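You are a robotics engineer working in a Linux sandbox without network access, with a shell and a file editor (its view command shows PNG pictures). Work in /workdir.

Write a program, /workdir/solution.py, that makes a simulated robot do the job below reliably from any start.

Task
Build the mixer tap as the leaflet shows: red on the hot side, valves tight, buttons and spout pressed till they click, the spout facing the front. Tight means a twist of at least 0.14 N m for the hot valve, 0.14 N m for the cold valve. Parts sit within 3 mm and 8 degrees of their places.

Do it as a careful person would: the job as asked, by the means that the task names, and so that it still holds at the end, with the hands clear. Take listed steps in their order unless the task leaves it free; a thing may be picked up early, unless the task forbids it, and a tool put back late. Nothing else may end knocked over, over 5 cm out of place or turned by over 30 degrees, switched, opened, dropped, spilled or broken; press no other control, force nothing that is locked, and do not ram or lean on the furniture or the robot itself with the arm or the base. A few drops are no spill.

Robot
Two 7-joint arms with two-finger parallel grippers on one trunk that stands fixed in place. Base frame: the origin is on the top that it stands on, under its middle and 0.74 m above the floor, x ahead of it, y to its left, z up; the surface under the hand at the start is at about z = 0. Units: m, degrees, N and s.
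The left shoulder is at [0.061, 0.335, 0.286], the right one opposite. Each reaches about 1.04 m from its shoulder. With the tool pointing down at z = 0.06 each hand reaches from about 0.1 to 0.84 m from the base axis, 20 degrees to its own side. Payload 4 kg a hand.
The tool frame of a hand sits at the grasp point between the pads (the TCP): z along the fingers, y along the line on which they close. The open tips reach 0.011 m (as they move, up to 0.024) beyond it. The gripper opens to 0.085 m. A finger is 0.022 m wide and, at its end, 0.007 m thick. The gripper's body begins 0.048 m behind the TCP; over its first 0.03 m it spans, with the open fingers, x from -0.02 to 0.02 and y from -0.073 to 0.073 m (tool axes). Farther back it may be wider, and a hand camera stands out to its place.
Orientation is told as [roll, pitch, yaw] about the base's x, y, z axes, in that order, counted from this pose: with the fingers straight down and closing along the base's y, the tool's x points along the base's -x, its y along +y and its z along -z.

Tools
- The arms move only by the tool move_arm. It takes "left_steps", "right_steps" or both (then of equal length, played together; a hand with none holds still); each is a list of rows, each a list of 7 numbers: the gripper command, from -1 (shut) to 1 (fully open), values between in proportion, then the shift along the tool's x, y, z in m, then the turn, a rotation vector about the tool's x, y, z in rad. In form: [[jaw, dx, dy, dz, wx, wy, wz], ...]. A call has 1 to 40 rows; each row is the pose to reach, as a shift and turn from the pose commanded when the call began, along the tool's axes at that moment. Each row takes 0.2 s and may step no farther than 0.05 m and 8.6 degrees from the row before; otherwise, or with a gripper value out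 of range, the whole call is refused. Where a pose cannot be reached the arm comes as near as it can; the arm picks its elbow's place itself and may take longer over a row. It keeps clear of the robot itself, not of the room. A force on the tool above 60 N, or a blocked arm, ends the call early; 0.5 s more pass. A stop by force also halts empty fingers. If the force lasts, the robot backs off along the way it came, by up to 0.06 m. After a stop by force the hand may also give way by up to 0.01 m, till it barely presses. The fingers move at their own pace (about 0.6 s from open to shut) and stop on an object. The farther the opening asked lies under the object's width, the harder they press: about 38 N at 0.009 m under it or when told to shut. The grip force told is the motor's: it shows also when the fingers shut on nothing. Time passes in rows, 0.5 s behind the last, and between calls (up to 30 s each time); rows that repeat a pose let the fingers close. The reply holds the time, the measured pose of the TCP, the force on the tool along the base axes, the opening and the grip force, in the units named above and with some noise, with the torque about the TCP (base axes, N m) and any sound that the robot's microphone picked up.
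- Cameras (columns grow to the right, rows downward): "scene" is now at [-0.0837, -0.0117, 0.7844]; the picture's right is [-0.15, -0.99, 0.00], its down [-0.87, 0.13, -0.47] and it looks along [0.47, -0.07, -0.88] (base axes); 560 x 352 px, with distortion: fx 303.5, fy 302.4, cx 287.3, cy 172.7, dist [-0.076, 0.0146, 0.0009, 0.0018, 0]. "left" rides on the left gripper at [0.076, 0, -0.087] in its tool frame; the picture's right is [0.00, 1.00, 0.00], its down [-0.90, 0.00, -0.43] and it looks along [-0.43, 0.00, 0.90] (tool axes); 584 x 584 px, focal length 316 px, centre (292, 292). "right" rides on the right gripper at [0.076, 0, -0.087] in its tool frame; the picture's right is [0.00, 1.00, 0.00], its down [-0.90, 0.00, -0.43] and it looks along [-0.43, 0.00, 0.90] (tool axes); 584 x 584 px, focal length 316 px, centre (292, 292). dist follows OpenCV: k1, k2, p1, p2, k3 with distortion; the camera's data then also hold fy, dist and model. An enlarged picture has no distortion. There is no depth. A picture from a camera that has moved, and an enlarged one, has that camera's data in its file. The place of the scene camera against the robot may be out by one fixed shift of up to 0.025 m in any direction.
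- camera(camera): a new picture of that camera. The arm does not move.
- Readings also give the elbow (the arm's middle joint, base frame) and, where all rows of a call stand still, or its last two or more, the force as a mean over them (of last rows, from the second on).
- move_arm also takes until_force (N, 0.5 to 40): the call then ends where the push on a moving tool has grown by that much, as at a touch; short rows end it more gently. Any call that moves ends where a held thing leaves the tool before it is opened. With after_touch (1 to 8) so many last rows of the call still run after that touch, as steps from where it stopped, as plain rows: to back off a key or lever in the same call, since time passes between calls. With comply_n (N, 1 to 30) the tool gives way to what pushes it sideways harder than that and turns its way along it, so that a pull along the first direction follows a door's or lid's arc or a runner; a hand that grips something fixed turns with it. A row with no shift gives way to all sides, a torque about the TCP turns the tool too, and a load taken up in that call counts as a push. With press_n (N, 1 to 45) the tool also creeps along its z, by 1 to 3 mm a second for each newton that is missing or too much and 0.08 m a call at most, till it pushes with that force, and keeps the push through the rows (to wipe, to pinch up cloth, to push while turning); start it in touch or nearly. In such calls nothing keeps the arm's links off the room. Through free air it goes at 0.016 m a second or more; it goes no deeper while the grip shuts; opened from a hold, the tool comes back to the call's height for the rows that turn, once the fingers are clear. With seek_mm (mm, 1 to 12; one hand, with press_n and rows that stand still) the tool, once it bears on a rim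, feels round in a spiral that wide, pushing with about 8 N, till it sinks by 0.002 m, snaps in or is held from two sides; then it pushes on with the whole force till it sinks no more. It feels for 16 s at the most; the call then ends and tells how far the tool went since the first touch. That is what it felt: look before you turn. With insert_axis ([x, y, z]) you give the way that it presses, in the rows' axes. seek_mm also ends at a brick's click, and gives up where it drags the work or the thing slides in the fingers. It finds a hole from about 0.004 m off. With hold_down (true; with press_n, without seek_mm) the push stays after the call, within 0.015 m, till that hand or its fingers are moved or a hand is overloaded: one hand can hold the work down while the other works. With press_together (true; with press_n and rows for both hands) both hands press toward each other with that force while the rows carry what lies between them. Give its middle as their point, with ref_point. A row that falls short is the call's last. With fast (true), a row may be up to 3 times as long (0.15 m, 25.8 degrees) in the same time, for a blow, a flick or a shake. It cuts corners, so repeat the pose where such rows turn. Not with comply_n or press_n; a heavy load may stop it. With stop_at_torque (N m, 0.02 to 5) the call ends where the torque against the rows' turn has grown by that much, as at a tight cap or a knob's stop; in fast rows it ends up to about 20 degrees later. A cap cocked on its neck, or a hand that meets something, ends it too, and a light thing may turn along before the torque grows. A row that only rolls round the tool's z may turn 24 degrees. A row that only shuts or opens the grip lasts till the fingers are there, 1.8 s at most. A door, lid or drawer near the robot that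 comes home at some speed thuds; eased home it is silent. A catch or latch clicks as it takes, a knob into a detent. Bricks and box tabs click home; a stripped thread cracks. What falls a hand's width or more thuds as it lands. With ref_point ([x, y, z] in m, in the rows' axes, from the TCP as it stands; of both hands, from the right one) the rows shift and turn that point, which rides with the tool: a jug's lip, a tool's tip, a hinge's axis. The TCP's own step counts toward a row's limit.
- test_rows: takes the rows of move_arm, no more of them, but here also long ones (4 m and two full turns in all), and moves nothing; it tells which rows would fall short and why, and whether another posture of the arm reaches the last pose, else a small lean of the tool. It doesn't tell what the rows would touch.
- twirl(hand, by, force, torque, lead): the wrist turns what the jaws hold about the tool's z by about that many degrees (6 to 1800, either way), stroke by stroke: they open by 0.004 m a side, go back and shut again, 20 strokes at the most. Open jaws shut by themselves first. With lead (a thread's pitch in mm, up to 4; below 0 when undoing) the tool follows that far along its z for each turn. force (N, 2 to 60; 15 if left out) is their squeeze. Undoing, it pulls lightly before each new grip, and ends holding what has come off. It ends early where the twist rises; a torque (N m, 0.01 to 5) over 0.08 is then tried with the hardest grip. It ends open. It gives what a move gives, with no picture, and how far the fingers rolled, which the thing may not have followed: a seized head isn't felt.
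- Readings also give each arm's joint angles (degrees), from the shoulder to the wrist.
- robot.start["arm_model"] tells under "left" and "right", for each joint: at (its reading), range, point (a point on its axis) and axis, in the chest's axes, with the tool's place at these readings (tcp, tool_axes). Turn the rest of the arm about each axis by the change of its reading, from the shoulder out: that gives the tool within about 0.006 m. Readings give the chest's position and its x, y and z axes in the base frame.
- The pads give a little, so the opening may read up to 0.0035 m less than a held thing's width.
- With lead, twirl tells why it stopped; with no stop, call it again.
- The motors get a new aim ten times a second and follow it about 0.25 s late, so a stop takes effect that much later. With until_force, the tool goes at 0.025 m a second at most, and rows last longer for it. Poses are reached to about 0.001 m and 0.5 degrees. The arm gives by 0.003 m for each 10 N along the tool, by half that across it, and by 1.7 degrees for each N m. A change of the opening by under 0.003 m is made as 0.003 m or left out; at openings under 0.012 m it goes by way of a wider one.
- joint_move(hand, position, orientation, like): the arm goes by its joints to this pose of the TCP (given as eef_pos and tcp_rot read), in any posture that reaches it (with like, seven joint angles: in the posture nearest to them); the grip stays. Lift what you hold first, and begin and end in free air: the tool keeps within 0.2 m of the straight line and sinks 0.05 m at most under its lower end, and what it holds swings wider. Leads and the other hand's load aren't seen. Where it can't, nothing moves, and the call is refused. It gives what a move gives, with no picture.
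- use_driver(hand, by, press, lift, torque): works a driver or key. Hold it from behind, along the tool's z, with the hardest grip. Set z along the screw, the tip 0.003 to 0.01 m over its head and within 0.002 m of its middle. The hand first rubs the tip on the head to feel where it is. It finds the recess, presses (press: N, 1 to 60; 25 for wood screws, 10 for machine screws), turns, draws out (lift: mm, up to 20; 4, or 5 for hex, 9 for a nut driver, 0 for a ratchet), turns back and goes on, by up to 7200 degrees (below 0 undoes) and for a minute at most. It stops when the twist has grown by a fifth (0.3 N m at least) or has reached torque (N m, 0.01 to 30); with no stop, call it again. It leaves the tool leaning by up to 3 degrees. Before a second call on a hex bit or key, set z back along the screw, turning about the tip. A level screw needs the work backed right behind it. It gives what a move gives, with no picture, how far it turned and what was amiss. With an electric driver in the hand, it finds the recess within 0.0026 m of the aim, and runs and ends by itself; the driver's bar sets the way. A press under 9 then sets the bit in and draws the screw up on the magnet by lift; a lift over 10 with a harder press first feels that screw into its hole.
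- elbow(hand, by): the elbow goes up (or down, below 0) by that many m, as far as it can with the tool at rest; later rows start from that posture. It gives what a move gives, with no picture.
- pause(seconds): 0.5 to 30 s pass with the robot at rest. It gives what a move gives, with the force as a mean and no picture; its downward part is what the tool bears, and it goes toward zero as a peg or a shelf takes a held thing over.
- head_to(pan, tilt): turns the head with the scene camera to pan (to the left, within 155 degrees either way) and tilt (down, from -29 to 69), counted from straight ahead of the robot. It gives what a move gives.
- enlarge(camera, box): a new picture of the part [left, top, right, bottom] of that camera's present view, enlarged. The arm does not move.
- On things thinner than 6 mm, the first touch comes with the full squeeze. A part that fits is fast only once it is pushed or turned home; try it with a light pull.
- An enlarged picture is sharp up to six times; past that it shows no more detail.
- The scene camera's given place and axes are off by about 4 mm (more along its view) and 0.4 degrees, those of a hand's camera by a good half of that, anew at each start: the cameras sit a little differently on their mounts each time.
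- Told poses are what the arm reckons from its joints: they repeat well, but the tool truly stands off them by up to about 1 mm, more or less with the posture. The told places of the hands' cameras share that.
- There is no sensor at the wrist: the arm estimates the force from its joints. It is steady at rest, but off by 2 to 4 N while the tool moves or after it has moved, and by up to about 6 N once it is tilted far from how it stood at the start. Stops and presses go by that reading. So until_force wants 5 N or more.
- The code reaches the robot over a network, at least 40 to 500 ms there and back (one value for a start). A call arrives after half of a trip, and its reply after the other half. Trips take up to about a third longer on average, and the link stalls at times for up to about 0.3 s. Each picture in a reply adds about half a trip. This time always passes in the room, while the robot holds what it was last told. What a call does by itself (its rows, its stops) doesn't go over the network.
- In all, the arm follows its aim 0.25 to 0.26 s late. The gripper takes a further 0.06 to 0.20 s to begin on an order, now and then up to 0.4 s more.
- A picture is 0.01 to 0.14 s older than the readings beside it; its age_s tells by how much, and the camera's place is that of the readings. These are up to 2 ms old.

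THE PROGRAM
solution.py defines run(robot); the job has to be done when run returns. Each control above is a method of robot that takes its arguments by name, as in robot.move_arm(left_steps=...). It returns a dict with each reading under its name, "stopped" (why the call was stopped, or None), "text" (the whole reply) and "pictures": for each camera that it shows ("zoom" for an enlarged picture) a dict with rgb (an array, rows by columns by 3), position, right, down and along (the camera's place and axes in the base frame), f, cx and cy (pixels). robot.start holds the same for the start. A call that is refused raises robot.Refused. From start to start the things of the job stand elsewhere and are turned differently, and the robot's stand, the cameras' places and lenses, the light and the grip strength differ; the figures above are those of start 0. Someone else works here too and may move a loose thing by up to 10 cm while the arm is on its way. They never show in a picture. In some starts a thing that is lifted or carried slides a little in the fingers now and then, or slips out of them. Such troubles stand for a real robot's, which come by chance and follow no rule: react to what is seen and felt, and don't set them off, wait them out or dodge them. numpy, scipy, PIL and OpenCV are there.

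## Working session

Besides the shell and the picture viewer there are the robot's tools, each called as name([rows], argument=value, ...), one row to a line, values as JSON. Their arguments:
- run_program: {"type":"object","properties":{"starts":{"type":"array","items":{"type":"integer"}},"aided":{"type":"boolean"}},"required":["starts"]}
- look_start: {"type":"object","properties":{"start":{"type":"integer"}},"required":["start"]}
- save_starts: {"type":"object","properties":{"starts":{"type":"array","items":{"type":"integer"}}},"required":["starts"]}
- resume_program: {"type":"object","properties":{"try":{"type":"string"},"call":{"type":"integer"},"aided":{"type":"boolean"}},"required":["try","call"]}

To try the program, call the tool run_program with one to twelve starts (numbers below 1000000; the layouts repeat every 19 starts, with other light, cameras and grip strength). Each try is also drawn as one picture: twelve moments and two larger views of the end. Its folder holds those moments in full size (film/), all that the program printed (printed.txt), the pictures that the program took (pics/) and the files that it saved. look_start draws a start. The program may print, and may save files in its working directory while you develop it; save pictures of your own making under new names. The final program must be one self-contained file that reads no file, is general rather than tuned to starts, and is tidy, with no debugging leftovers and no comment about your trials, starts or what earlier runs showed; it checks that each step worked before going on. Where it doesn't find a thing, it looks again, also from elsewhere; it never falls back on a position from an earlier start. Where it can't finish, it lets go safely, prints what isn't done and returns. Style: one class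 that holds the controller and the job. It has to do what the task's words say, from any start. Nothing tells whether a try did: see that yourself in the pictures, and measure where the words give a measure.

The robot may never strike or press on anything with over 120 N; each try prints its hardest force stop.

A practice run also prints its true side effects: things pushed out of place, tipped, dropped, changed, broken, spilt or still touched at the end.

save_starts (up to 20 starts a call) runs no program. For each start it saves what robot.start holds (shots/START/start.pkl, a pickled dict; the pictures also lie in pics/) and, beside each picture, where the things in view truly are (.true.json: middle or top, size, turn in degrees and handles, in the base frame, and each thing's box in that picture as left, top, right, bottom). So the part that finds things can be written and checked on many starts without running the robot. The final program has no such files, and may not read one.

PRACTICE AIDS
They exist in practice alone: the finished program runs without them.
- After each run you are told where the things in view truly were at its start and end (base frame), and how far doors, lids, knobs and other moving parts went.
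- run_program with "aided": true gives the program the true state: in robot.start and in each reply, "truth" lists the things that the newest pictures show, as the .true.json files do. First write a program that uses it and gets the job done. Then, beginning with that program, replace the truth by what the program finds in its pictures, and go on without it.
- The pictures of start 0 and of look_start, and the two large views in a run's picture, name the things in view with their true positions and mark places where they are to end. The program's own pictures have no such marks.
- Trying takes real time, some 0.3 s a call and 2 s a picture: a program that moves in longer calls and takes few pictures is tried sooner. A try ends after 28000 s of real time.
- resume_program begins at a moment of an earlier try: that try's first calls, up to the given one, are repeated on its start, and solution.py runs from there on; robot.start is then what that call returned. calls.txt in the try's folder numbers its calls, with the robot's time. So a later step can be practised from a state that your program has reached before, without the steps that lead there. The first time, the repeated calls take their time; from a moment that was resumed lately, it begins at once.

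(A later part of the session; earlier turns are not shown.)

run_program(starts=[11,12,8,6], aided=true)

```text
start 11: the program ran to its end; ended at 169 s after 74 calls; force stops 0; side effects: none; picture: runs/006_start11/film.png
truly, at the start (base frame, m): fibre washer middle [0.29, 0.225, 0.023], turned -90.0 degrees; valve cover middle [0.349, 0.289, 0.036], turned 93.0 degrees; cross handle middle [0.457, 0.375, 0.021], turned -90.0 degrees; fibre washer middle [0.29, -0.145, 0.023], turned -90.0 degrees; valve cover middle [0.254, -0.261, 0.036], turned 52.0 degrees; cross handle middle [0.41, -0.298, 0.021], turned -174.0 degrees; spout ring middle [0.474, -0.064, 0.019], turned -81.0 degrees; hot valve middle [0.365, 0.225, 0.046], turned -90.0 degrees; hot button middle [0.449, 0.266, 0.018], turned -44.0 degrees; cold valve middle [0.365, -0.145, 0.046], turned -90.0 degrees; cold button middle [0.457, -0.197, 0.018], turned -169.0 degrees; spout middle [0.45, 0.087, 0.03], turned 20.0 degrees; tap leaflet middle [0.625, 0.082, 0.133], turned -89.0 degrees; tap parts board middle [0.375, 0.04, 0.014], turned -90.0 degrees; tap body middle [0.315, 0.04, 0.045], turned -90.0 degrees
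truly, at the end (base frame, m): fibre washer middle [0.314, 0.116, 0.068], turned -90.0 degrees; valve cover middle [0.349, 0.289, 0.036], turned 92.0 degrees; cross handle middle [0.457, 0.375, 0.021], turned -90.0 degrees; fibre washer middle [0.29, -0.145, 0.023], turned -90.0 degrees; valve cover middle [0.254, -0.261, 0.036], turned 52.0 degrees; cross handle middle [0.41, -0.298, 0.021], turned -174.0 degrees; spout ring middle [0.474, -0.064, 0.019], turned -81.0 degrees; hot valve middle [0.314, 0.116, 0.088], turned -90.0 degrees; hot button middle [0.449, 0.266, 0.018], turned -44.0 degrees; cold valve middle [0.365, -0.145, 0.046], turned -90.0 degrees; cold button middle [0.457, -0.197, 0.018], turned -169.0 degrees; spout middle [0.45, 0.087, 0.03], turned 19.0 degrees; tap body middle [0.315, 0.04, 0.045], turned -90.0 degrees; tap parts board middle [0.375, 0.04, 0.014], turned -90.0 degrees; tap leaflet middle [0.625, 0.082, 0.133], turned -89.0 degrees
.1158, 0.1005] [0.3, -0.4, -7.4] F [-1.0, -1.1, -0.2] op 0.0275 27.4 J [2, 34, -54, 123, 43, 43, 103]
[0.48, -0.21, -0.01]
   TRUE [('fibre washer', [0.314, 0.116, 0.068], -90.0, 0), ('hot valve', [0.314, 0.116, 0.088], -90.0, 0)]
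turn l 156.5 [0.3141, 0.1158, 0.1005] [0.3, -0.5, -8.7] F [-0.7, -1.0, -1.1] op 0.0275 27.7 J [1, 34, -54, 124, 43, 43, 104]
[0.56, -0.03, 0.19]
   TRUE [('fibre washer', [0.314, 0.116, 0.068], -90.0, 0), ('hot valve', [0.314, 0.116, 0.088], -90.0, 0)]
turn l 158.0 [0.3143, 0.1156, 0.1005] [0.6, -0.3, -12.6] F [-1.0, 0.0, -0.9] op 0.0275 28.1 J [1, 35, -55, 123, 44, 44, 107]
[0.25, -0.13, 0.32]
   TRUE [('fibre washer', [0.314, 0.116, 0.068], -90.0, 0), ('hot valve', [0.314, 0.116, 0.088], -90.0, 0)]
turn l 159.4 [0.3139, 0.1157, 0.1005] [0.5, -0.4, -16.5] F [-1.1, -0.9, 0.3] op 0.0279 27.3 J [0, 35, -56, 123, 44, 45, 110]
[0.33, -0.24, 0.43]
   TRUE [('fibre washer', [0.314, 0.116, 0.068], -90.0, 0), ('hot valve', [0.314, 0.116, 0.088], -90.0, 0)]
turn l 160.9 [0.3142, 0.1157, 0.1005] [0.4, -0.5, -20.4] F [0.4, -1.8, 0.2] op 0.0284 27.6 J [0, 36, -58, 124, 45, 45, 113]
[0.47, 0.05, 0.34]
   TRUE [('fibre washer', [0.314, 0.116, 0.068], -90.0, 0), ('hot valve', [0.314, 0.116, 0.088], -90.0, 0)]
turn l 162.4 [0.3142, 0.1156, 0.1005] [0.6, -0.2, -25.1] F [0.5, 0.4, 1.0] op 0.0288 27.5 J [-1, 37, -59, 123, 46, 46, 117]
[0.25, 0.29, 0.25]
   TRUE [('fibre washer', [0.314, 0.116, 0.068], -90.0, 0), ('hot valve', [0.314, 0.116, 0.088], -90.0, 0)]
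turn l 163.8 [0.3143, 0.1156, 0.1005] [0.5, -0.2, -28.7] F [-0.2, 0.0, 0.8] op 0.0288 27.7 J [-1, 37, -60, 123, 47, 47, 120]
[0.33, 0.1, 0.22]
   TRUE [('fibre washer', [0.314, 0.116, 0.068], -90.0, 0), ('hot valve', [0.315, 0.116, 0.088], -90.0, 0)]
turn l 165.2 [0.3145, 0.1155, 0.1005] [0.5, -0.3, -33.0] F [1.4, 0.6, -0.1] op 0.0288 28.0 J [-2, 38, -61, 123, 48, 47, 123]
[0.34, -0.21, 0.16]
   TRUE [('fibre washer', [0.314, 0.116, 0.068], -90.0, 0), ('hot valve', [0.314, 0.116, 0.088], -90.0, 0)]
turn l 166.6 [0.3141, 0.1156, 0.1005] [0.7, 0.0, -37.1] F [0.7, 0.4, -0.6] op 0.0288 27.9 J [-2, 38, -62, 123, 48, 48, 126]
[0.26, 0.16, 0.09]
   TRUE [('fibre washer', [0.314, 0.116, 0.068], -90.0, 0), ('hot valve', [0.314, 0.116, 0.088], -90.0, 0)]
turn l 168.1 [0.314, 0.1158, 0.1005] [0.6, -0.1, -41.0] F [-0.3, -0.1, 0.1] op 0.0284 27.8 J [-3, 39, -63, 123, 49, 48, 130]
[0.39, -0.01, 0.07]
   TRUE [('fibre washer', [0.314, 0.116, 0.068], -90.0, 0), ('hot valve', [0.314, 0.116, 0.088], -90.0, 0)]

start 12: the program crashed; ended at 65 s after 41 calls; force stops 0; side effects: tap spout is still touched; picture: runs/006_start12/film.png
truly, at the start (base frame, m): fibre washer middle [0.24, 0.125, 0.023], turned -90.0 degrees; valve cover middle [0.283, 0.209, 0.036], turned -176.0 degrees; cross handle middle [0.395, 0.267, 0.021], turned 45.0 degrees; fibre washer middle [0.24, -0.245, 0.023], turned -90.0 degrees; valve cover middle [0.174, -0.311, 0.03], turned -25.0 degrees; cross handle middle [0.42, -0.389, 0.021], turned -94.0 degrees; spout ring middle [0.446, -0.234, 0.019], turned -175.0 degrees; hot valve middle [0.315, 0.125, 0.046], turned -90.0 degrees; hot button middle [0.398, 0.18, 0.018], turned 100.0 degrees; cold valve middle [0.315,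 -0.245, 0.046], turned -90.0 degrees; cold button middle [0.405, -0.32, 0.018], turned -90.0 degrees; spout middle [0.4, -0.013, 0.03], turned 20.0 degrees; tap leaflet middle [0.6, -0.044, 0.133], turned -91.0 degrees; tap parts board middle [0.325, -0.06, 0.014], turned -90.0 degrees; tap body middle [0.265, -0.06, 0.045], turned -90.0 degrees
truly, at the end (base frame, m): fibre washer middle [0.24, 0.125, 0.023], turned -90.0 degrees; valve cover middle [0.283, 0.209, 0.036], turned -176.0 degrees; cross handle middle [0.395, 0.267, 0.021], turned 45.0 degrees; fibre washer middle [0.24, -0.245, 0.023], turned -90.0 degrees; valve cover middle [0.174, -0.311, 0.03], turned -25.0 degrees; cross handle middle [0.42, -0.389, 0.021], turned -94.0 degrees; spout ring middle [0.264, -0.061, 0.055], turned -175.0 degrees; hot valve middle [0.315, 0.125, 0.046], turned -90.0 degrees; hot button middle [0.398, 0.18, 0.018], turned 100.0 degrees; cold valve middle [0.315, -0.245, 0.046], turned -90.0 degrees; cold button middle [0.405, -0.32, 0.018], turned -90.0 degrees; spout middle [0.399, -0.013, 0.27], turned 23.0 degrees; tap body middle [0.265, -0.06, 0.045], turned -90.0 degrees; tap parts board middle [0.325, -0.06, 0.014], turned -90.0 degrees; tap leaflet middle [0.6, -0.044, 0.133], turned -91.0 degrees
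0.2, -0.2] op 0.0679 0.0 J [21, 37, 10, 116, -13, 28, 88]
ring grip r 31.2 [0.4474, -0.2331, 0.0345] [0.1, 0.1, -90.3] F [0.5, 0.4, 0.3] op 0.0476 38.3 J [21, 37, 10, 116, -13, 28, 88]
ring up r 33.5 [0.4463, -0.2327, 0.1654] [0.1, 0.2, -90.2] F [-1.3, 0.4, -0.7] op 0.0476 36.9 J [25, 22, 15, 108, -7, 50, 83]
ring over r 38.4 [0.2656, -0.059, 0.1118] [0.3, 0.2, -90.0] F [-1.6, 0.0, -1.3] op 0.0476 37.3 J [58, 22, 7, 123, -5, 35, 42]
ring down r 42.4 [0.2645, -0.0597, 0.0702] [-0.2, 0.3, -90.0] F [0.0, 0.1, 0.0] op 0.0476 37.9 J [56, 27, 5, 125, -6, 27, 44]
      ["stopped in row 15 (right hand): the force on the tool changed by as much as was asked; the commanded pose now lies on the row's line, as far along as "]
   miss mm [-0.8 -0.3 -0.9]
   TRUE [('spout ring', [0.264, -0.061, 0.055], -175.0, 0), ('tap body', [0.265, -0.06, 0.045], -90.0, 0)]
spout at r 59.7 [0.3562, -0.0099, 0.0376] [0.1, 50.0, -89.8] F [2.4, 3.3, 0.4] op 0.0416 0.1 J [40, 56, 34, 134, -106, 78, 175]
grip r 60.9 [0.3564, -0.0099, 0.0376] [0.2, 50.0, -89.8] F [3.0, 3.9, 0.3] op 0.0196 37.6 J [40, 56, 34, 133, -106, 78, 175]
up r 64.5 [0.3561, -0.0098, 0.2778] [-0.2, 49.9, -90.5] F [1.4, 4.8, -2.7] op 0.0196 38.0 J [55, 14, 47, 125, -72, 64, 126]
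[{'name': 'spout', 'centre': [0.399, -0.013, 0.269], 'size': [0.027, 0.114, 0.19], 'yaw': 22.0, 'tilt': 90, 'foot_top_z': [0.256, 0.283]}]
Traceback (most recent call last):
  File "solution.py", line 314, in run
    jm(b,h,p+[0.0,0,0.12],R); exact(b,h,p+[0,0,0.015],R,step=0.02); brief(b,h,'over'); b.pic(h,'spouto'); shot(b,h,O+[0,0,0.1],0.05,'spoutoz'); tell(b,'',O-[0.04,0,0])
    ~~^^^^^^^^^^^^^^^^^^^^^^
  File "solution.py", line 285, in jm
    b.up(b.r.joint_move(hand=h,position=[float(x) for x in p],orientation=[float(x) for x in R2rpy(R)],like=[float(x) for x in q])); brief(b,h,'jm'); print('   like',q.round(),'dq',(q-q0).round(),'dt',round(b.last['clock']-t,1))
         ~~~~~~~~~~~~~~^^^^^^^^^^^^^^^^^^^^^^^^^^^^^^^^^^^^^^^^^^^^^^^^^^^^^^^^^^^^^^^^^^^^^^^^^^^^^^^^^^^^^^^^^^^^^^^^^^^^^^^^^^^
Refused: it found no way there; nothing moved

start 8: the program ran to its end; ended at 102 s after 53 calls; force stops 0; side effects: none; picture: runs/006_start8/film.png
truly, at the start (base frame, m): fibre washer middle [0.29, 0.275, 0.023], turned -90.0 degrees; valve cover middle [0.362, 0.367, 0.036], turned -51.0 degrees; cross handle middle [0.472, 0.426, 0.021], turned -80.0 degrees; fibre washer middle [0.29, -0.095, 0.023], turned -90.0 degrees; valve cover middle [0.298, -0.17, 0.036], turned -177.0 degrees; cross handle middle [0.471, -0.242, 0.021], turned 64.0 degrees; spout ring middle [0.468, -0.025, 0.019], turned 83.0 degrees; hot valve middle [0.365, 0.275, 0.046], turned -90.0 degrees; hot button middle [0.453, 0.328, 0.018], turned -98.0 degrees; cold valve middle [0.365, -0.095, 0.046], turned -90.0 degrees; cold button middle [0.463, -0.143, 0.018], turned 33.0 degrees; spout middle [0.45, 0.137, 0.03], turned 20.0 degrees; tap leaflet middle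 [0.631, 0.117, 0.133], turned -91.0 degrees; tap body middle [0.315, 0.09, 0.045], turned -90.0 degrees; tap parts board middle [0.375, 0.09, 0.014], turned -90.0 degrees
truly, at the end (base frame, m): fibre washer middle [0.29, 0.275, 0.023], turned -90.0 degrees; valve cover middle [0.362, 0.367, 0.036], turned -51.0 degrees; cross handle middle [0.472, 0.426, 0.021], turned -80.0 degrees; fibre washer middle [0.29, -0.095, 0.023], turned -90.0 degrees; valve cover middle [0.298, -0.17, 0.036], turned -177.0 degrees; cross handle middle [0.471, -0.242, 0.021], turned 64.0 degrees; spout ring middle [0.315, 0.09, 0.055], turned 83.0 degrees; hot valve middle [0.365, 0.275, 0.046], turned -90.0 degrees; hot button middle [0.453, 0.328, 0.018], turned -98.0 degrees; cold valve middle [0.365, -0.095, 0.046], turned -90.0 degrees; cold button middle [0.463, -0.143, 0.018], turned 33.0 degrees; spout middle [0.272, 0.09, 0.151], turned -89.0 degrees; tap body middle [0.315, 0.09, 0.045], turned -90.0 degrees; tap parts board middle [0.375, 0.09, 0.014], turned -90.0 degrees; tap leaflet middle [0.631, 0.117, 0.133], turned -91.0 degrees
, -0.2, 1.0] op 0.068 0.1 J [39, 46, 3, 92, -3, 42, 56]
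ring grip r 33.5 [0.4691, -0.0235, 0.0351] [0.0, 0.0, -90.4] F [-0.2, -0.4, 1.3] op 0.0476 35.2 J [39, 46, 3, 92, -3, 42, 56]
ring up r 35.9 [0.4686, -0.0246, 0.1656] [0.0, 0.0, -90.4] F [1.2, 0.9, -0.8] op 0.0476 34.3 J [39, 34, 4, 86, -3, 60, 55]
ring over r 40.1 [0.3156, 0.0908, 0.1114] [0.1, 0.0, -89.9] F [-0.2, -0.9, 0.8] op 0.0476 34.9 J [60, 37, 3, 93, -2, 50, 33]
ring down r 43.9 [0.3156, 0.091, 0.0711] [-0.2, 0.1, -89.9] F [-0.5, 1.4, 6.0] op 0.0476 34.5 J [60, 40, 2, 95, -2, 44, 33]
   miss mm [-0.2  0.3 -0. ]
   TRUE [('spout ring', [0.315, 0.089, 0.055], 83.0, 0), ('tap body', [0.315, 0.09, 0.045], -90.0, 0)]
spout at r 64.3 [0.4068, 0.1406, 0.0381] [0.4, 49.9, -89.7] F [-0.2, 1.1, -2.0] op 0.0416 0.1 J [-1, 72, -57, 111, -32, -10, 108]
grip r 66.2 [0.4072, 0.1402, 0.0374] [-0.4, 50.3, -90.5] F [-1.3, 0.4, -1.0] op 0.0196 35.0 J [-2, 73, -57, 111, -32, -10, 108]
up r 70.3 [0.4065, 0.141, 0.2787] [0.1, 50.0, -89.8] F [-1.9, 0.8, -3.5] op 0.0196 35.0 J [3, 32, -46, 103, -39, 26, 84]
[{'name': 'spout', 'centre': [0.449, 0.138, 0.271], 'size': [0.027, 0.114, 0.19], 'yaw': 133.0, 'tilt': 90, 'foot_top_z': [0.257, 0.285]}]
jm r 82.1 [0.3157, 0.0834, 0.2905] [0.1, -40.2, 90.2] F [-1.2, -1.0, -2.9] op 0.0196 35.0 J [38, 10, -2, 114, -50, 40, -95]
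   like [ 40.  10.   0. 114. -50.  40. -95.] dq [  37.  -22.   46.   11.  -11.   15. -179.] dt 11.8
over r 85.8 [0.3164, 0.0831, 0.1857] [0.2, -40.3, 89.6] F [-1.8, 0.9, -3.4] op 0.0196 34.6 J [34, 22, -7, 123, -77, 28, -62]
   TRUE [('spout ring', [0.315, 0.089, 0.055], 83.0, 0), ('spout', [0.273, 0.091, 0.189], -90.0, 1), ('tap body', [0.315, 0.09, 0.045], -90.0, 0)]
down r 92.8 [0.3153, 0.0826, 0.1492] [0.1, -39.9, 90.2] F [1.4, 0.7, -2.0] op 0.0196 35.5 J [33, 27, -9, 125, -89, 26, -48]
      ["stopped in row 14 (right hand): the force on the tool changed by as much as was asked; the commanded pose now lies on the row's line, as far along as "]
   miss mm [ -0.5  -0.4 -21. ]
press r 95.3 [0.3155, 0.0827, 0.1488] [-0.1, -40.2, 90.4] F [-0.6, -1.9, 6.9] op 0.0196 34.9 J [32, 27, -9, 126, -90, 26, -46]
   miss mm [ -0.3  -0.3 -21.4]
press r 97.7 [0.3154, 0.0815, 0.1479] [-0.1, -40.7, 90.4] F [-4.2, -8.2, 16.4] op 0.0196 34.6 J [32, 27, -10, 126, -92, 26, -44]
      ['heard: snap']
   miss mm [ -0.4  -1.5 -22.3]
   TRUE [('spout ring', [0.315, 0.09, 0.055], 83.0, 0), ('spout', [0.272, 0.09, 0.151], -89.0, 0), ('tap body', [0.315, 0.09, 0.045], -90.0, 0)]

start 6: the program ran to its end; ended at 186 s after 74 calls; force stops 0; side effects: none; picture: runs/006_start6/film.png
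truly, at the start (base frame, m): fibre washer middle [0.29, 0.225, 0.023], turned -90.0 degrees; valve cover middle [0.295, 0.315, 0.036], turned -90.0 degrees; cross handle middle [0.375, 0.315, 0.021], turned -110.0 degrees; fibre washer middle [0.29, -0.145, 0.023], turned -90.0 degrees; valve cover middle [0.251, -0.322, 0.029], turned 96.0 degrees; cross handle middle [0.4, -0.28, 0.021], turned 137.0 degrees; spout ring middle [0.477, -0.058, 0.019], turned 142.0 degrees; hot valve middle [0.365, 0.225, 0.046], turned -90.0 degrees; hot button middle [0.463, 0.266, 0.018], turned -35.0 degrees; cold valve middle [0.365, -0.145, 0.046], turned -90.0 degrees; cold button middle [0.446, -0.199, 0.018], turned -146.0 degrees; spout middle [0.45, 0.087, 0.03], turned 20.0 degrees; tap leaflet middle [0.628, 0.036, 0.133], turned -91.0 degrees; tap body middle [0.315, 0.04, 0.045], turned -90.0 degrees; tap parts board middle [0.375, 0.04, 0.014], turned -90.0 degrees
truly, at the end (base frame, m): fibre washer middle [0.315, 0.116, 0.068], turned -90.0 degrees; valve cover middle [0.295, 0.315, 0.036], turned -90.0 degrees; cross handle middle [0.375, 0.315, 0.021], turned -110.0 degrees; fibre washer middle [0.29, -0.145, 0.023], turned -90.0 degrees; valve cover middle [0.251, -0.322, 0.029], turned 96.0 degrees; cross handle middle [0.4, -0.28, 0.021], turned 137.0 degrees; spout ring middle [0.477, -0.058, 0.019], turned 142.0 degrees; hot valve middle [0.315, 0.116, 0.088], turned -89.0 degrees; hot button middle [0.463, 0.266, 0.018], turned -35.0 degrees; cold valve middle [0.365, -0.145, 0.046], turned -90.0 degrees; cold button middle [0.446, -0.199, 0.018], turned -146.0 degrees; spout middle [0.45, 0.087, 0.03], turned 19.0 degrees; tap body middle [0.315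, 0.04, 0.045], turned -90.0 degrees; tap parts board middle [0.375, 0.04, 0.014], turned -90.0 degrees; tap leaflet middle [0.628, 0.036, 0.133], turned -91.0 degrees
67.0 [0.315, 0.1161, 0.1001] [0.0, -0.2, -6.0] F [0.4, -0.2, 0.5] op 0.0278 41.8 J [2, 34, -54, 123, 42, 43, 103]
[-0.14, 0.27, -0.05]
   TRUE [('fibre washer', [0.315, 0.116, 0.068], -90.0, 0), ('hot valve', [0.315, 0.116, 0.088], -89.0, 0)]
turn l 168.8 [0.3152, 0.116, 0.1001] [0.0, -0.2, -7.5] F [0.8, 0.1, 0.9] op 0.0278 41.8 J [1, 34, -54, 123, 42, 43, 104]
[-0.22, 0.27, 0.1]
   TRUE [('fibre washer', [0.315, 0.116, 0.068], -90.0, 0), ('hot valve', [0.315, 0.116, 0.088], -89.0, 0)]
turn l 170.7 [0.3152, 0.116, 0.1001] [0.0, -0.2, -11.1] F [-1.4, -0.2, -0.1] op 0.0278 41.9 J [1, 35, -55, 123, 43, 43, 107]
[-0.21, 0.02, 0.33]
   TRUE [('fibre washer', [0.315, 0.116, 0.068], -90.0, 0), ('hot valve', [0.315, 0.116, 0.088], -89.0, 0)]
turn l 172.6 [0.3156, 0.1159, 0.1002] [-0.1, -0.2, -14.8] F [-0.2, -1.2, 1.2] op 0.0281 41.4 J [0, 35, -56, 123, 44, 44, 110]
[-0.12, 0.11, 0.45]
   TRUE [('fibre washer', [0.315, 0.116, 0.068], -90.0, 0), ('hot valve', [0.315, 0.116, 0.088], -89.0, 0)]
turn l 174.4 [0.3147, 0.1161, 0.1] [0.0, -0.2, -18.9] F [-0.9, -1.8, 1.4] op 0.0285 41.7 J [0, 36, -57, 123, 44, 44, 113]
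[0.16, 0.03, 0.35]
   TRUE [('fibre washer', [0.315, 0.116, 0.068], -90.0, 0), ('hot valve', [0.315, 0.116, 0.088], -89.0, 0)]
turn l 176.3 [0.3149, 0.1161, 0.1] [0.0, -0.2, -23.0] F [-1.4, -2.7, -0.5] op 0.0289 41.4 J [-1, 36, -58, 123, 45, 45, 116]
[0.3, -0.07, 0.36]
   TRUE [('fibre washer', [0.315, 0.116, 0.068], -90.0, 0), ('hot valve', [0.315, 0.116, 0.088], -89.0, 0)]
turn l 178.1 [0.315, 0.1161, 0.1] [0.0, -0.2, -27.3] F [-1.1, -3.0, 0.4] op 0.0289 42.4 J [-2, 37, -59, 123, 46, 46, 120]
[0.34, -0.07, 0.3]
   TRUE [('fibre washer', [0.315, 0.116, 0.068], -90.0, 0), ('hot valve', [0.315, 0.116, 0.088], -89.0, 0)]
turn l 180.0 [0.3149, 0.1161, 0.1] [0.0, -0.2, -31.6] F [-2.2, 0.5, 1.1] op 0.0289 42.3 J [-2, 38, -60, 123, 47, 46, 123]
[-0.06, -0.13, 0.19]
   TRUE [('fibre washer', [0.315, 0.116, 0.068], -90.0, 0), ('hot valve', [0.315, 0.116, 0.088], -89.0, 0)]
turn l 181.9 [0.3152, 0.116, 0.1] [0.0, -0.3, -35.7] F [-2.0, -0.7, 0.6] op 0.0289 41.6 J [-3, 38, -61, 123, 48, 47, 126]
[-0.17, -0.27, 0.08]
   TRUE [('fibre washer', [0.315, 0.116, 0.068], -90.0, 0), ('hot valve', [0.315, 0.116, 0.088], -89.0, 0)]
turn l 183.8 [0.3148, 0.1163, 0.1] [0.0, -0.2, -40.0] F [-0.7, -0.3, 1.4] op 0.0285 42.0 J [-3, 39, -62, 123, 49, 48, 130]
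[0.02, 0.02, -0.06]
   TRUE [('fibre washer', [0.315, 0.116, 0.068], -90.0, 0), ('hot valve', [0.315, 0.116, 0.088], -89.0, 0)]
```

```bash
cd /workdir && ls && ls dev runs && cat dev/base.py
```

```text
dev
mont.py
pics
runs
shots
solution.py
start0
v
dev:
base.py
e1.py
e2.py
e3.py
e4.py
e5.py
mod.py
off.py
vis.py

runs:
002_start0
003_start0
004_start5
005_start11
005_start8
005_start9
006_start11
006_start12
006_start6
006_start8
import numpy as np, cv2, pickle, json
from scipy.spatial.transform import Rotation as Rot
R0=np.diag([-1.,1.,-1.])
def rpy2R(rpy): return Rot.from_euler('xyz',rpy,degrees=True).as_matrix()@R0
def R2rpy(R): return Rot.from_matrix(R@R0.T).as_euler('xyz',degrees=True)
def rz(a): return Rot.from_euler('z',a,degrees=True).as_matrix()
def ry(a): return Rot.from_euler('y',a,degrees=True).as_matrix()
def rx(a): return Rot.from_euler('x',a,degrees=True).as_matrix()
def down(yaw,pitch=0): return rz(yaw)@ry(pitch)@R0
class B:
    def __init__(s,robot):
        s.r=robot; s.last=robot.start; s.n=0
        s.jaw={h:min(1,s.last[h+'_opening']/0.0425-1) for h in('left','right')}
    def up(s,r,show=False):
        if 'left_eef_pos' in r: s.last=r
        if show: print(r['text'])
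        return r
    def pos(s,h): return np.array(s.last[h+'_eef_pos'],float)
    def R(s,h): return rpy2R(s.last[h+'_tcp_rot'])
    def st(s,h,tag=''):
        r=s.last
        print(tag,h,'t',r['clock'],r[h+'_eef_pos'],r[h+'_tcp_rot'],'F',r[h+'_ft_force'],'M',r[h+'_moment'],'op',r[h+'_opening'],r[h+'_finger_force'],'stop',r['stopped'], 'J',r[h+'_joint angles'])
    def rows(s,h,p,R,jaw,step=0.04,ang=8):
        p0,Ra=s.pos(h),s.R(h)
        d=Ra.T@(np.array(p)-p0); w=Rot.from_matrix(Ra.T@R).as_rotvec()
        n=int(max(1,np.ceil(np.linalg.norm(d)/step),np.ceil(np.degrees(np.linalg.norm(w))/ang)))
        return [[float(jaw),*map(float,d*k/n),*map(float,w*k/n)] for k in range(1,n+1)]
    def go(s,h,p,R=None,w=None,step=0.04,ang=8,hold=0,show=False,**kw):
        if R is None: R=s.R(h)
        if w is not None: s.jaw[h]=float(np.clip(w/0.0425-1,-1,1))
        rows=s.rows(h,p,R,s.jaw[h],step,ang); rows+=[rows[-1]]*hold
        r=s.up(s.r.move_arm(**{h+'_steps':rows[:40]},**kw),show)
        if len(rows)>40 and not r['stopped']: return s.go(h,p,R,w,step,ang,hold,show,**kw)
        return r
    def grip(s,h,w,show=False):
        s.jaw[h]=float(np.clip(w/0.0425-1,-1,1))
        return s.up(s.r.move_arm(**{h+'_steps':[[s.jaw[h],0,0,0,0,0,0]]}),show)
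    def pic(s,cam,name=None):
        r=s.up(s.r.camera(camera=cam)); p=r['pictures'][cam]
        if name: s.save(p,name,r)
        return p
    def zoom(s,cam,box,name=None):
        r=s.up(s.r.enlarge(camera=cam,box=[int(b) for b in box])); p=r['pictures']['zoom']
        if name: s.save(p,name,r)
        return p
    def save(s,p,name,r=None):
        cv2.imwrite(name+'.png',p['rgb'][:,:,::-1])
        d={k:(v.tolist() if isinstance(v,np.ndarray) else v) for k,v in p.items() if k!='rgb'}
        if r is not None: d['truth']=r.get('truth')
        json.dump(d,open(name+'.json','w'))
    def look(s,h,target,dist,yaw=0,pitch=0,name=None,off=0):
        R=down(yaw,pitch)
        al=R@np.array([-0.43,0,0.903]); cam=np.array(target)-dist*al
        s.go(h,cam-R@np.array([0.076,0,-0.087]),R)
        return s.pic(h,name)
def proj(p,X):
    d=np.asarray(X,float)-p['position']; z=d@p['along']
    return np.stack([p['cx']+p['f']*(d@p['right'])/z,p['cy']+p.get('fy',p['f'])*(d@p['down'])/z],-1)
CAMT=np.array([0.0764,0,-0.0868]); CAMR=np.array([[0,1,0],[-0.9032,0,-0.4293],[-0.4293,0,0.9032]])
def campose(b,h):
    R=b.R(h); A=CAMR@R.T
    return dict(position=b.pos(h)+R@CAMT,right=A[0],down=A[1],along=A[2],f=316.5,cx=292,cy=292)
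def shot(b,h,X,rad,name):
    c=campose(b,h); u=proj(c,X); r=max(49,316.5*rad/np.linalg.norm(np.array(X)-c['position']))
    u=np.clip(u,r,584-r)
    return b.zoom(h,[u[0]-r,u[1]-r,u[0]+r,u[1]+r],name)
def aim(b,h,X,dist,yaw,pitch=0,w=None):
    R=down(yaw,pitch); cam=np.array(X)-dist*(R@CAMR[2])
    r=b.go(h,cam-R@CAMT,R,hold=2,w=w)
    if r['stopped']: b.st(h,'STOP')
def unit(v): v=np.asarray(v,float); return v/np.linalg.norm(v,axis=-1,keepdims=True)
def sang(a,b,ax): return np.degrees(np.arctan2(np.cross(a,b)@ax,a@b))
def joints(h,p,R,swivel=0,elbow=None):
    m=np.array([1,1 if h=='left' else -1,1.])
    p=np.array(p)*m; x=R[:,0]*m; z=R[:,2]*m
    S=np.array([0.06,0.33,0.285]); W=p-0.3095*z; L1,L2=0.4208,0.3143
    d=np.linalg.norm(W-S); u=(W-S)/d; dd=np.clip(d,0.12,L1+L2-1e-3)
    a=(L1**2-L2**2+dd**2)/(2*dd); up=unit(np.array([0,0,1.])-u[2]*u)
    up=Rot.from_rotvec(-u*np.radians(swivel)).apply(up)
    if elbow is not None:
        e=np.array(elbow)*m-S; up=unit(e-(e@u)*u)
    E=S+a*u+np.sqrt(L1**2-a**2)*up
    b=unit(E-S); f=unit(W-E); Z=np.array([0,0,1.])
    n2=unit(np.cross(Z,b)); n4=unit(np.cross(b,f)); n6=unit(np.cross(f,z))
    if n2@n4<0: n2=-n2
    if n6@n4<-0.5: n6=-n6
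    return np.array([sang(np.array([0,1.,0]),n2,-Z),sang(Z,b,n2),sang(n2,n4,b),sang(b,f,n4),sang(n4,n6,f),sang(f,z,n6),sang(np.cross(z,n6),x,z)])
def path(h,p0,Ra,p1,Rb,j7,step=0.04,ang=8):
    za,zb=Ra[:,2],Rb[:,2]; ax=np.cross(za,zb); sw=np.arctan2(np.linalg.norm(ax),za@zb)
    sv=unit(ax)*sw if sw>1e-6 else np.zeros(3)
    tw=Rot.from_matrix((Rot.from_rotvec(sv).as_matrix()@Ra).T@Rb).as_rotvec()[2]
    best=None
    for t in (tw,tw-np.sign(tw)*2*np.pi):
        n=int(max(1,np.ceil(np.linalg.norm(p1-p0)/step),np.ceil(np.degrees(np.hypot(sw,t))/ang)))
        P=[(p0+(p1-p0)*k/n,Rot.from_rotvec(sv*k/n).as_matrix()@Ra@rz(np.degrees(t)*k/n)) for k in range(n+1)]
        j=np.unwrap([j7]+[joints(h,*q)[6] for q in P],period=360)
        c=max(abs(j[-1]),170)+0.01*abs(np.degrees(t))
        if best is None or c<best[0]: best=(c,P[1:])
    return best[1]
def go2(s,h,p,R=None,w=None,step=0.04,ang=8,hold=0,show=False,**kw):
    if R is None: R=s.R(h)
    if w is not None: s.jaw[h]=float(np.clip(w/0.0425-1,-1,1))
    P=path(h,s.pos(h),s.R(h),np.array(p,float),R,s.last[h+'_joint angles'][6],step,ang); P+=[P[-1]]*hold
    while P:
        p0,Ra=s.pos(h),s.R(h); rows=[]
        while P and len(rows)<40:
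            w=Rot.from_matrix(Ra.T@P[0][1]).as_rotvec()
            if np.linalg.norm(w)>2.9: break
            rows.append([s.jaw[h],*map(float,Ra.T@(P.pop(0)[0]-p0)),*map(float,w)])
        r=s.up(s.r.move_arm(**{h+'_steps':rows},**kw),show)
        if r['stopped']: break
    return r
B.go=go2
def home(b,h,p,yaw):
    R=down(yaw); r=b.up(b.r.joint_move(hand=h,position=[float(x) for x in p],orientation=[float(x) for x in R2rpy(R)],like=[float(x) for x in joints(h,p,R)])); b.st(h,'home')
```

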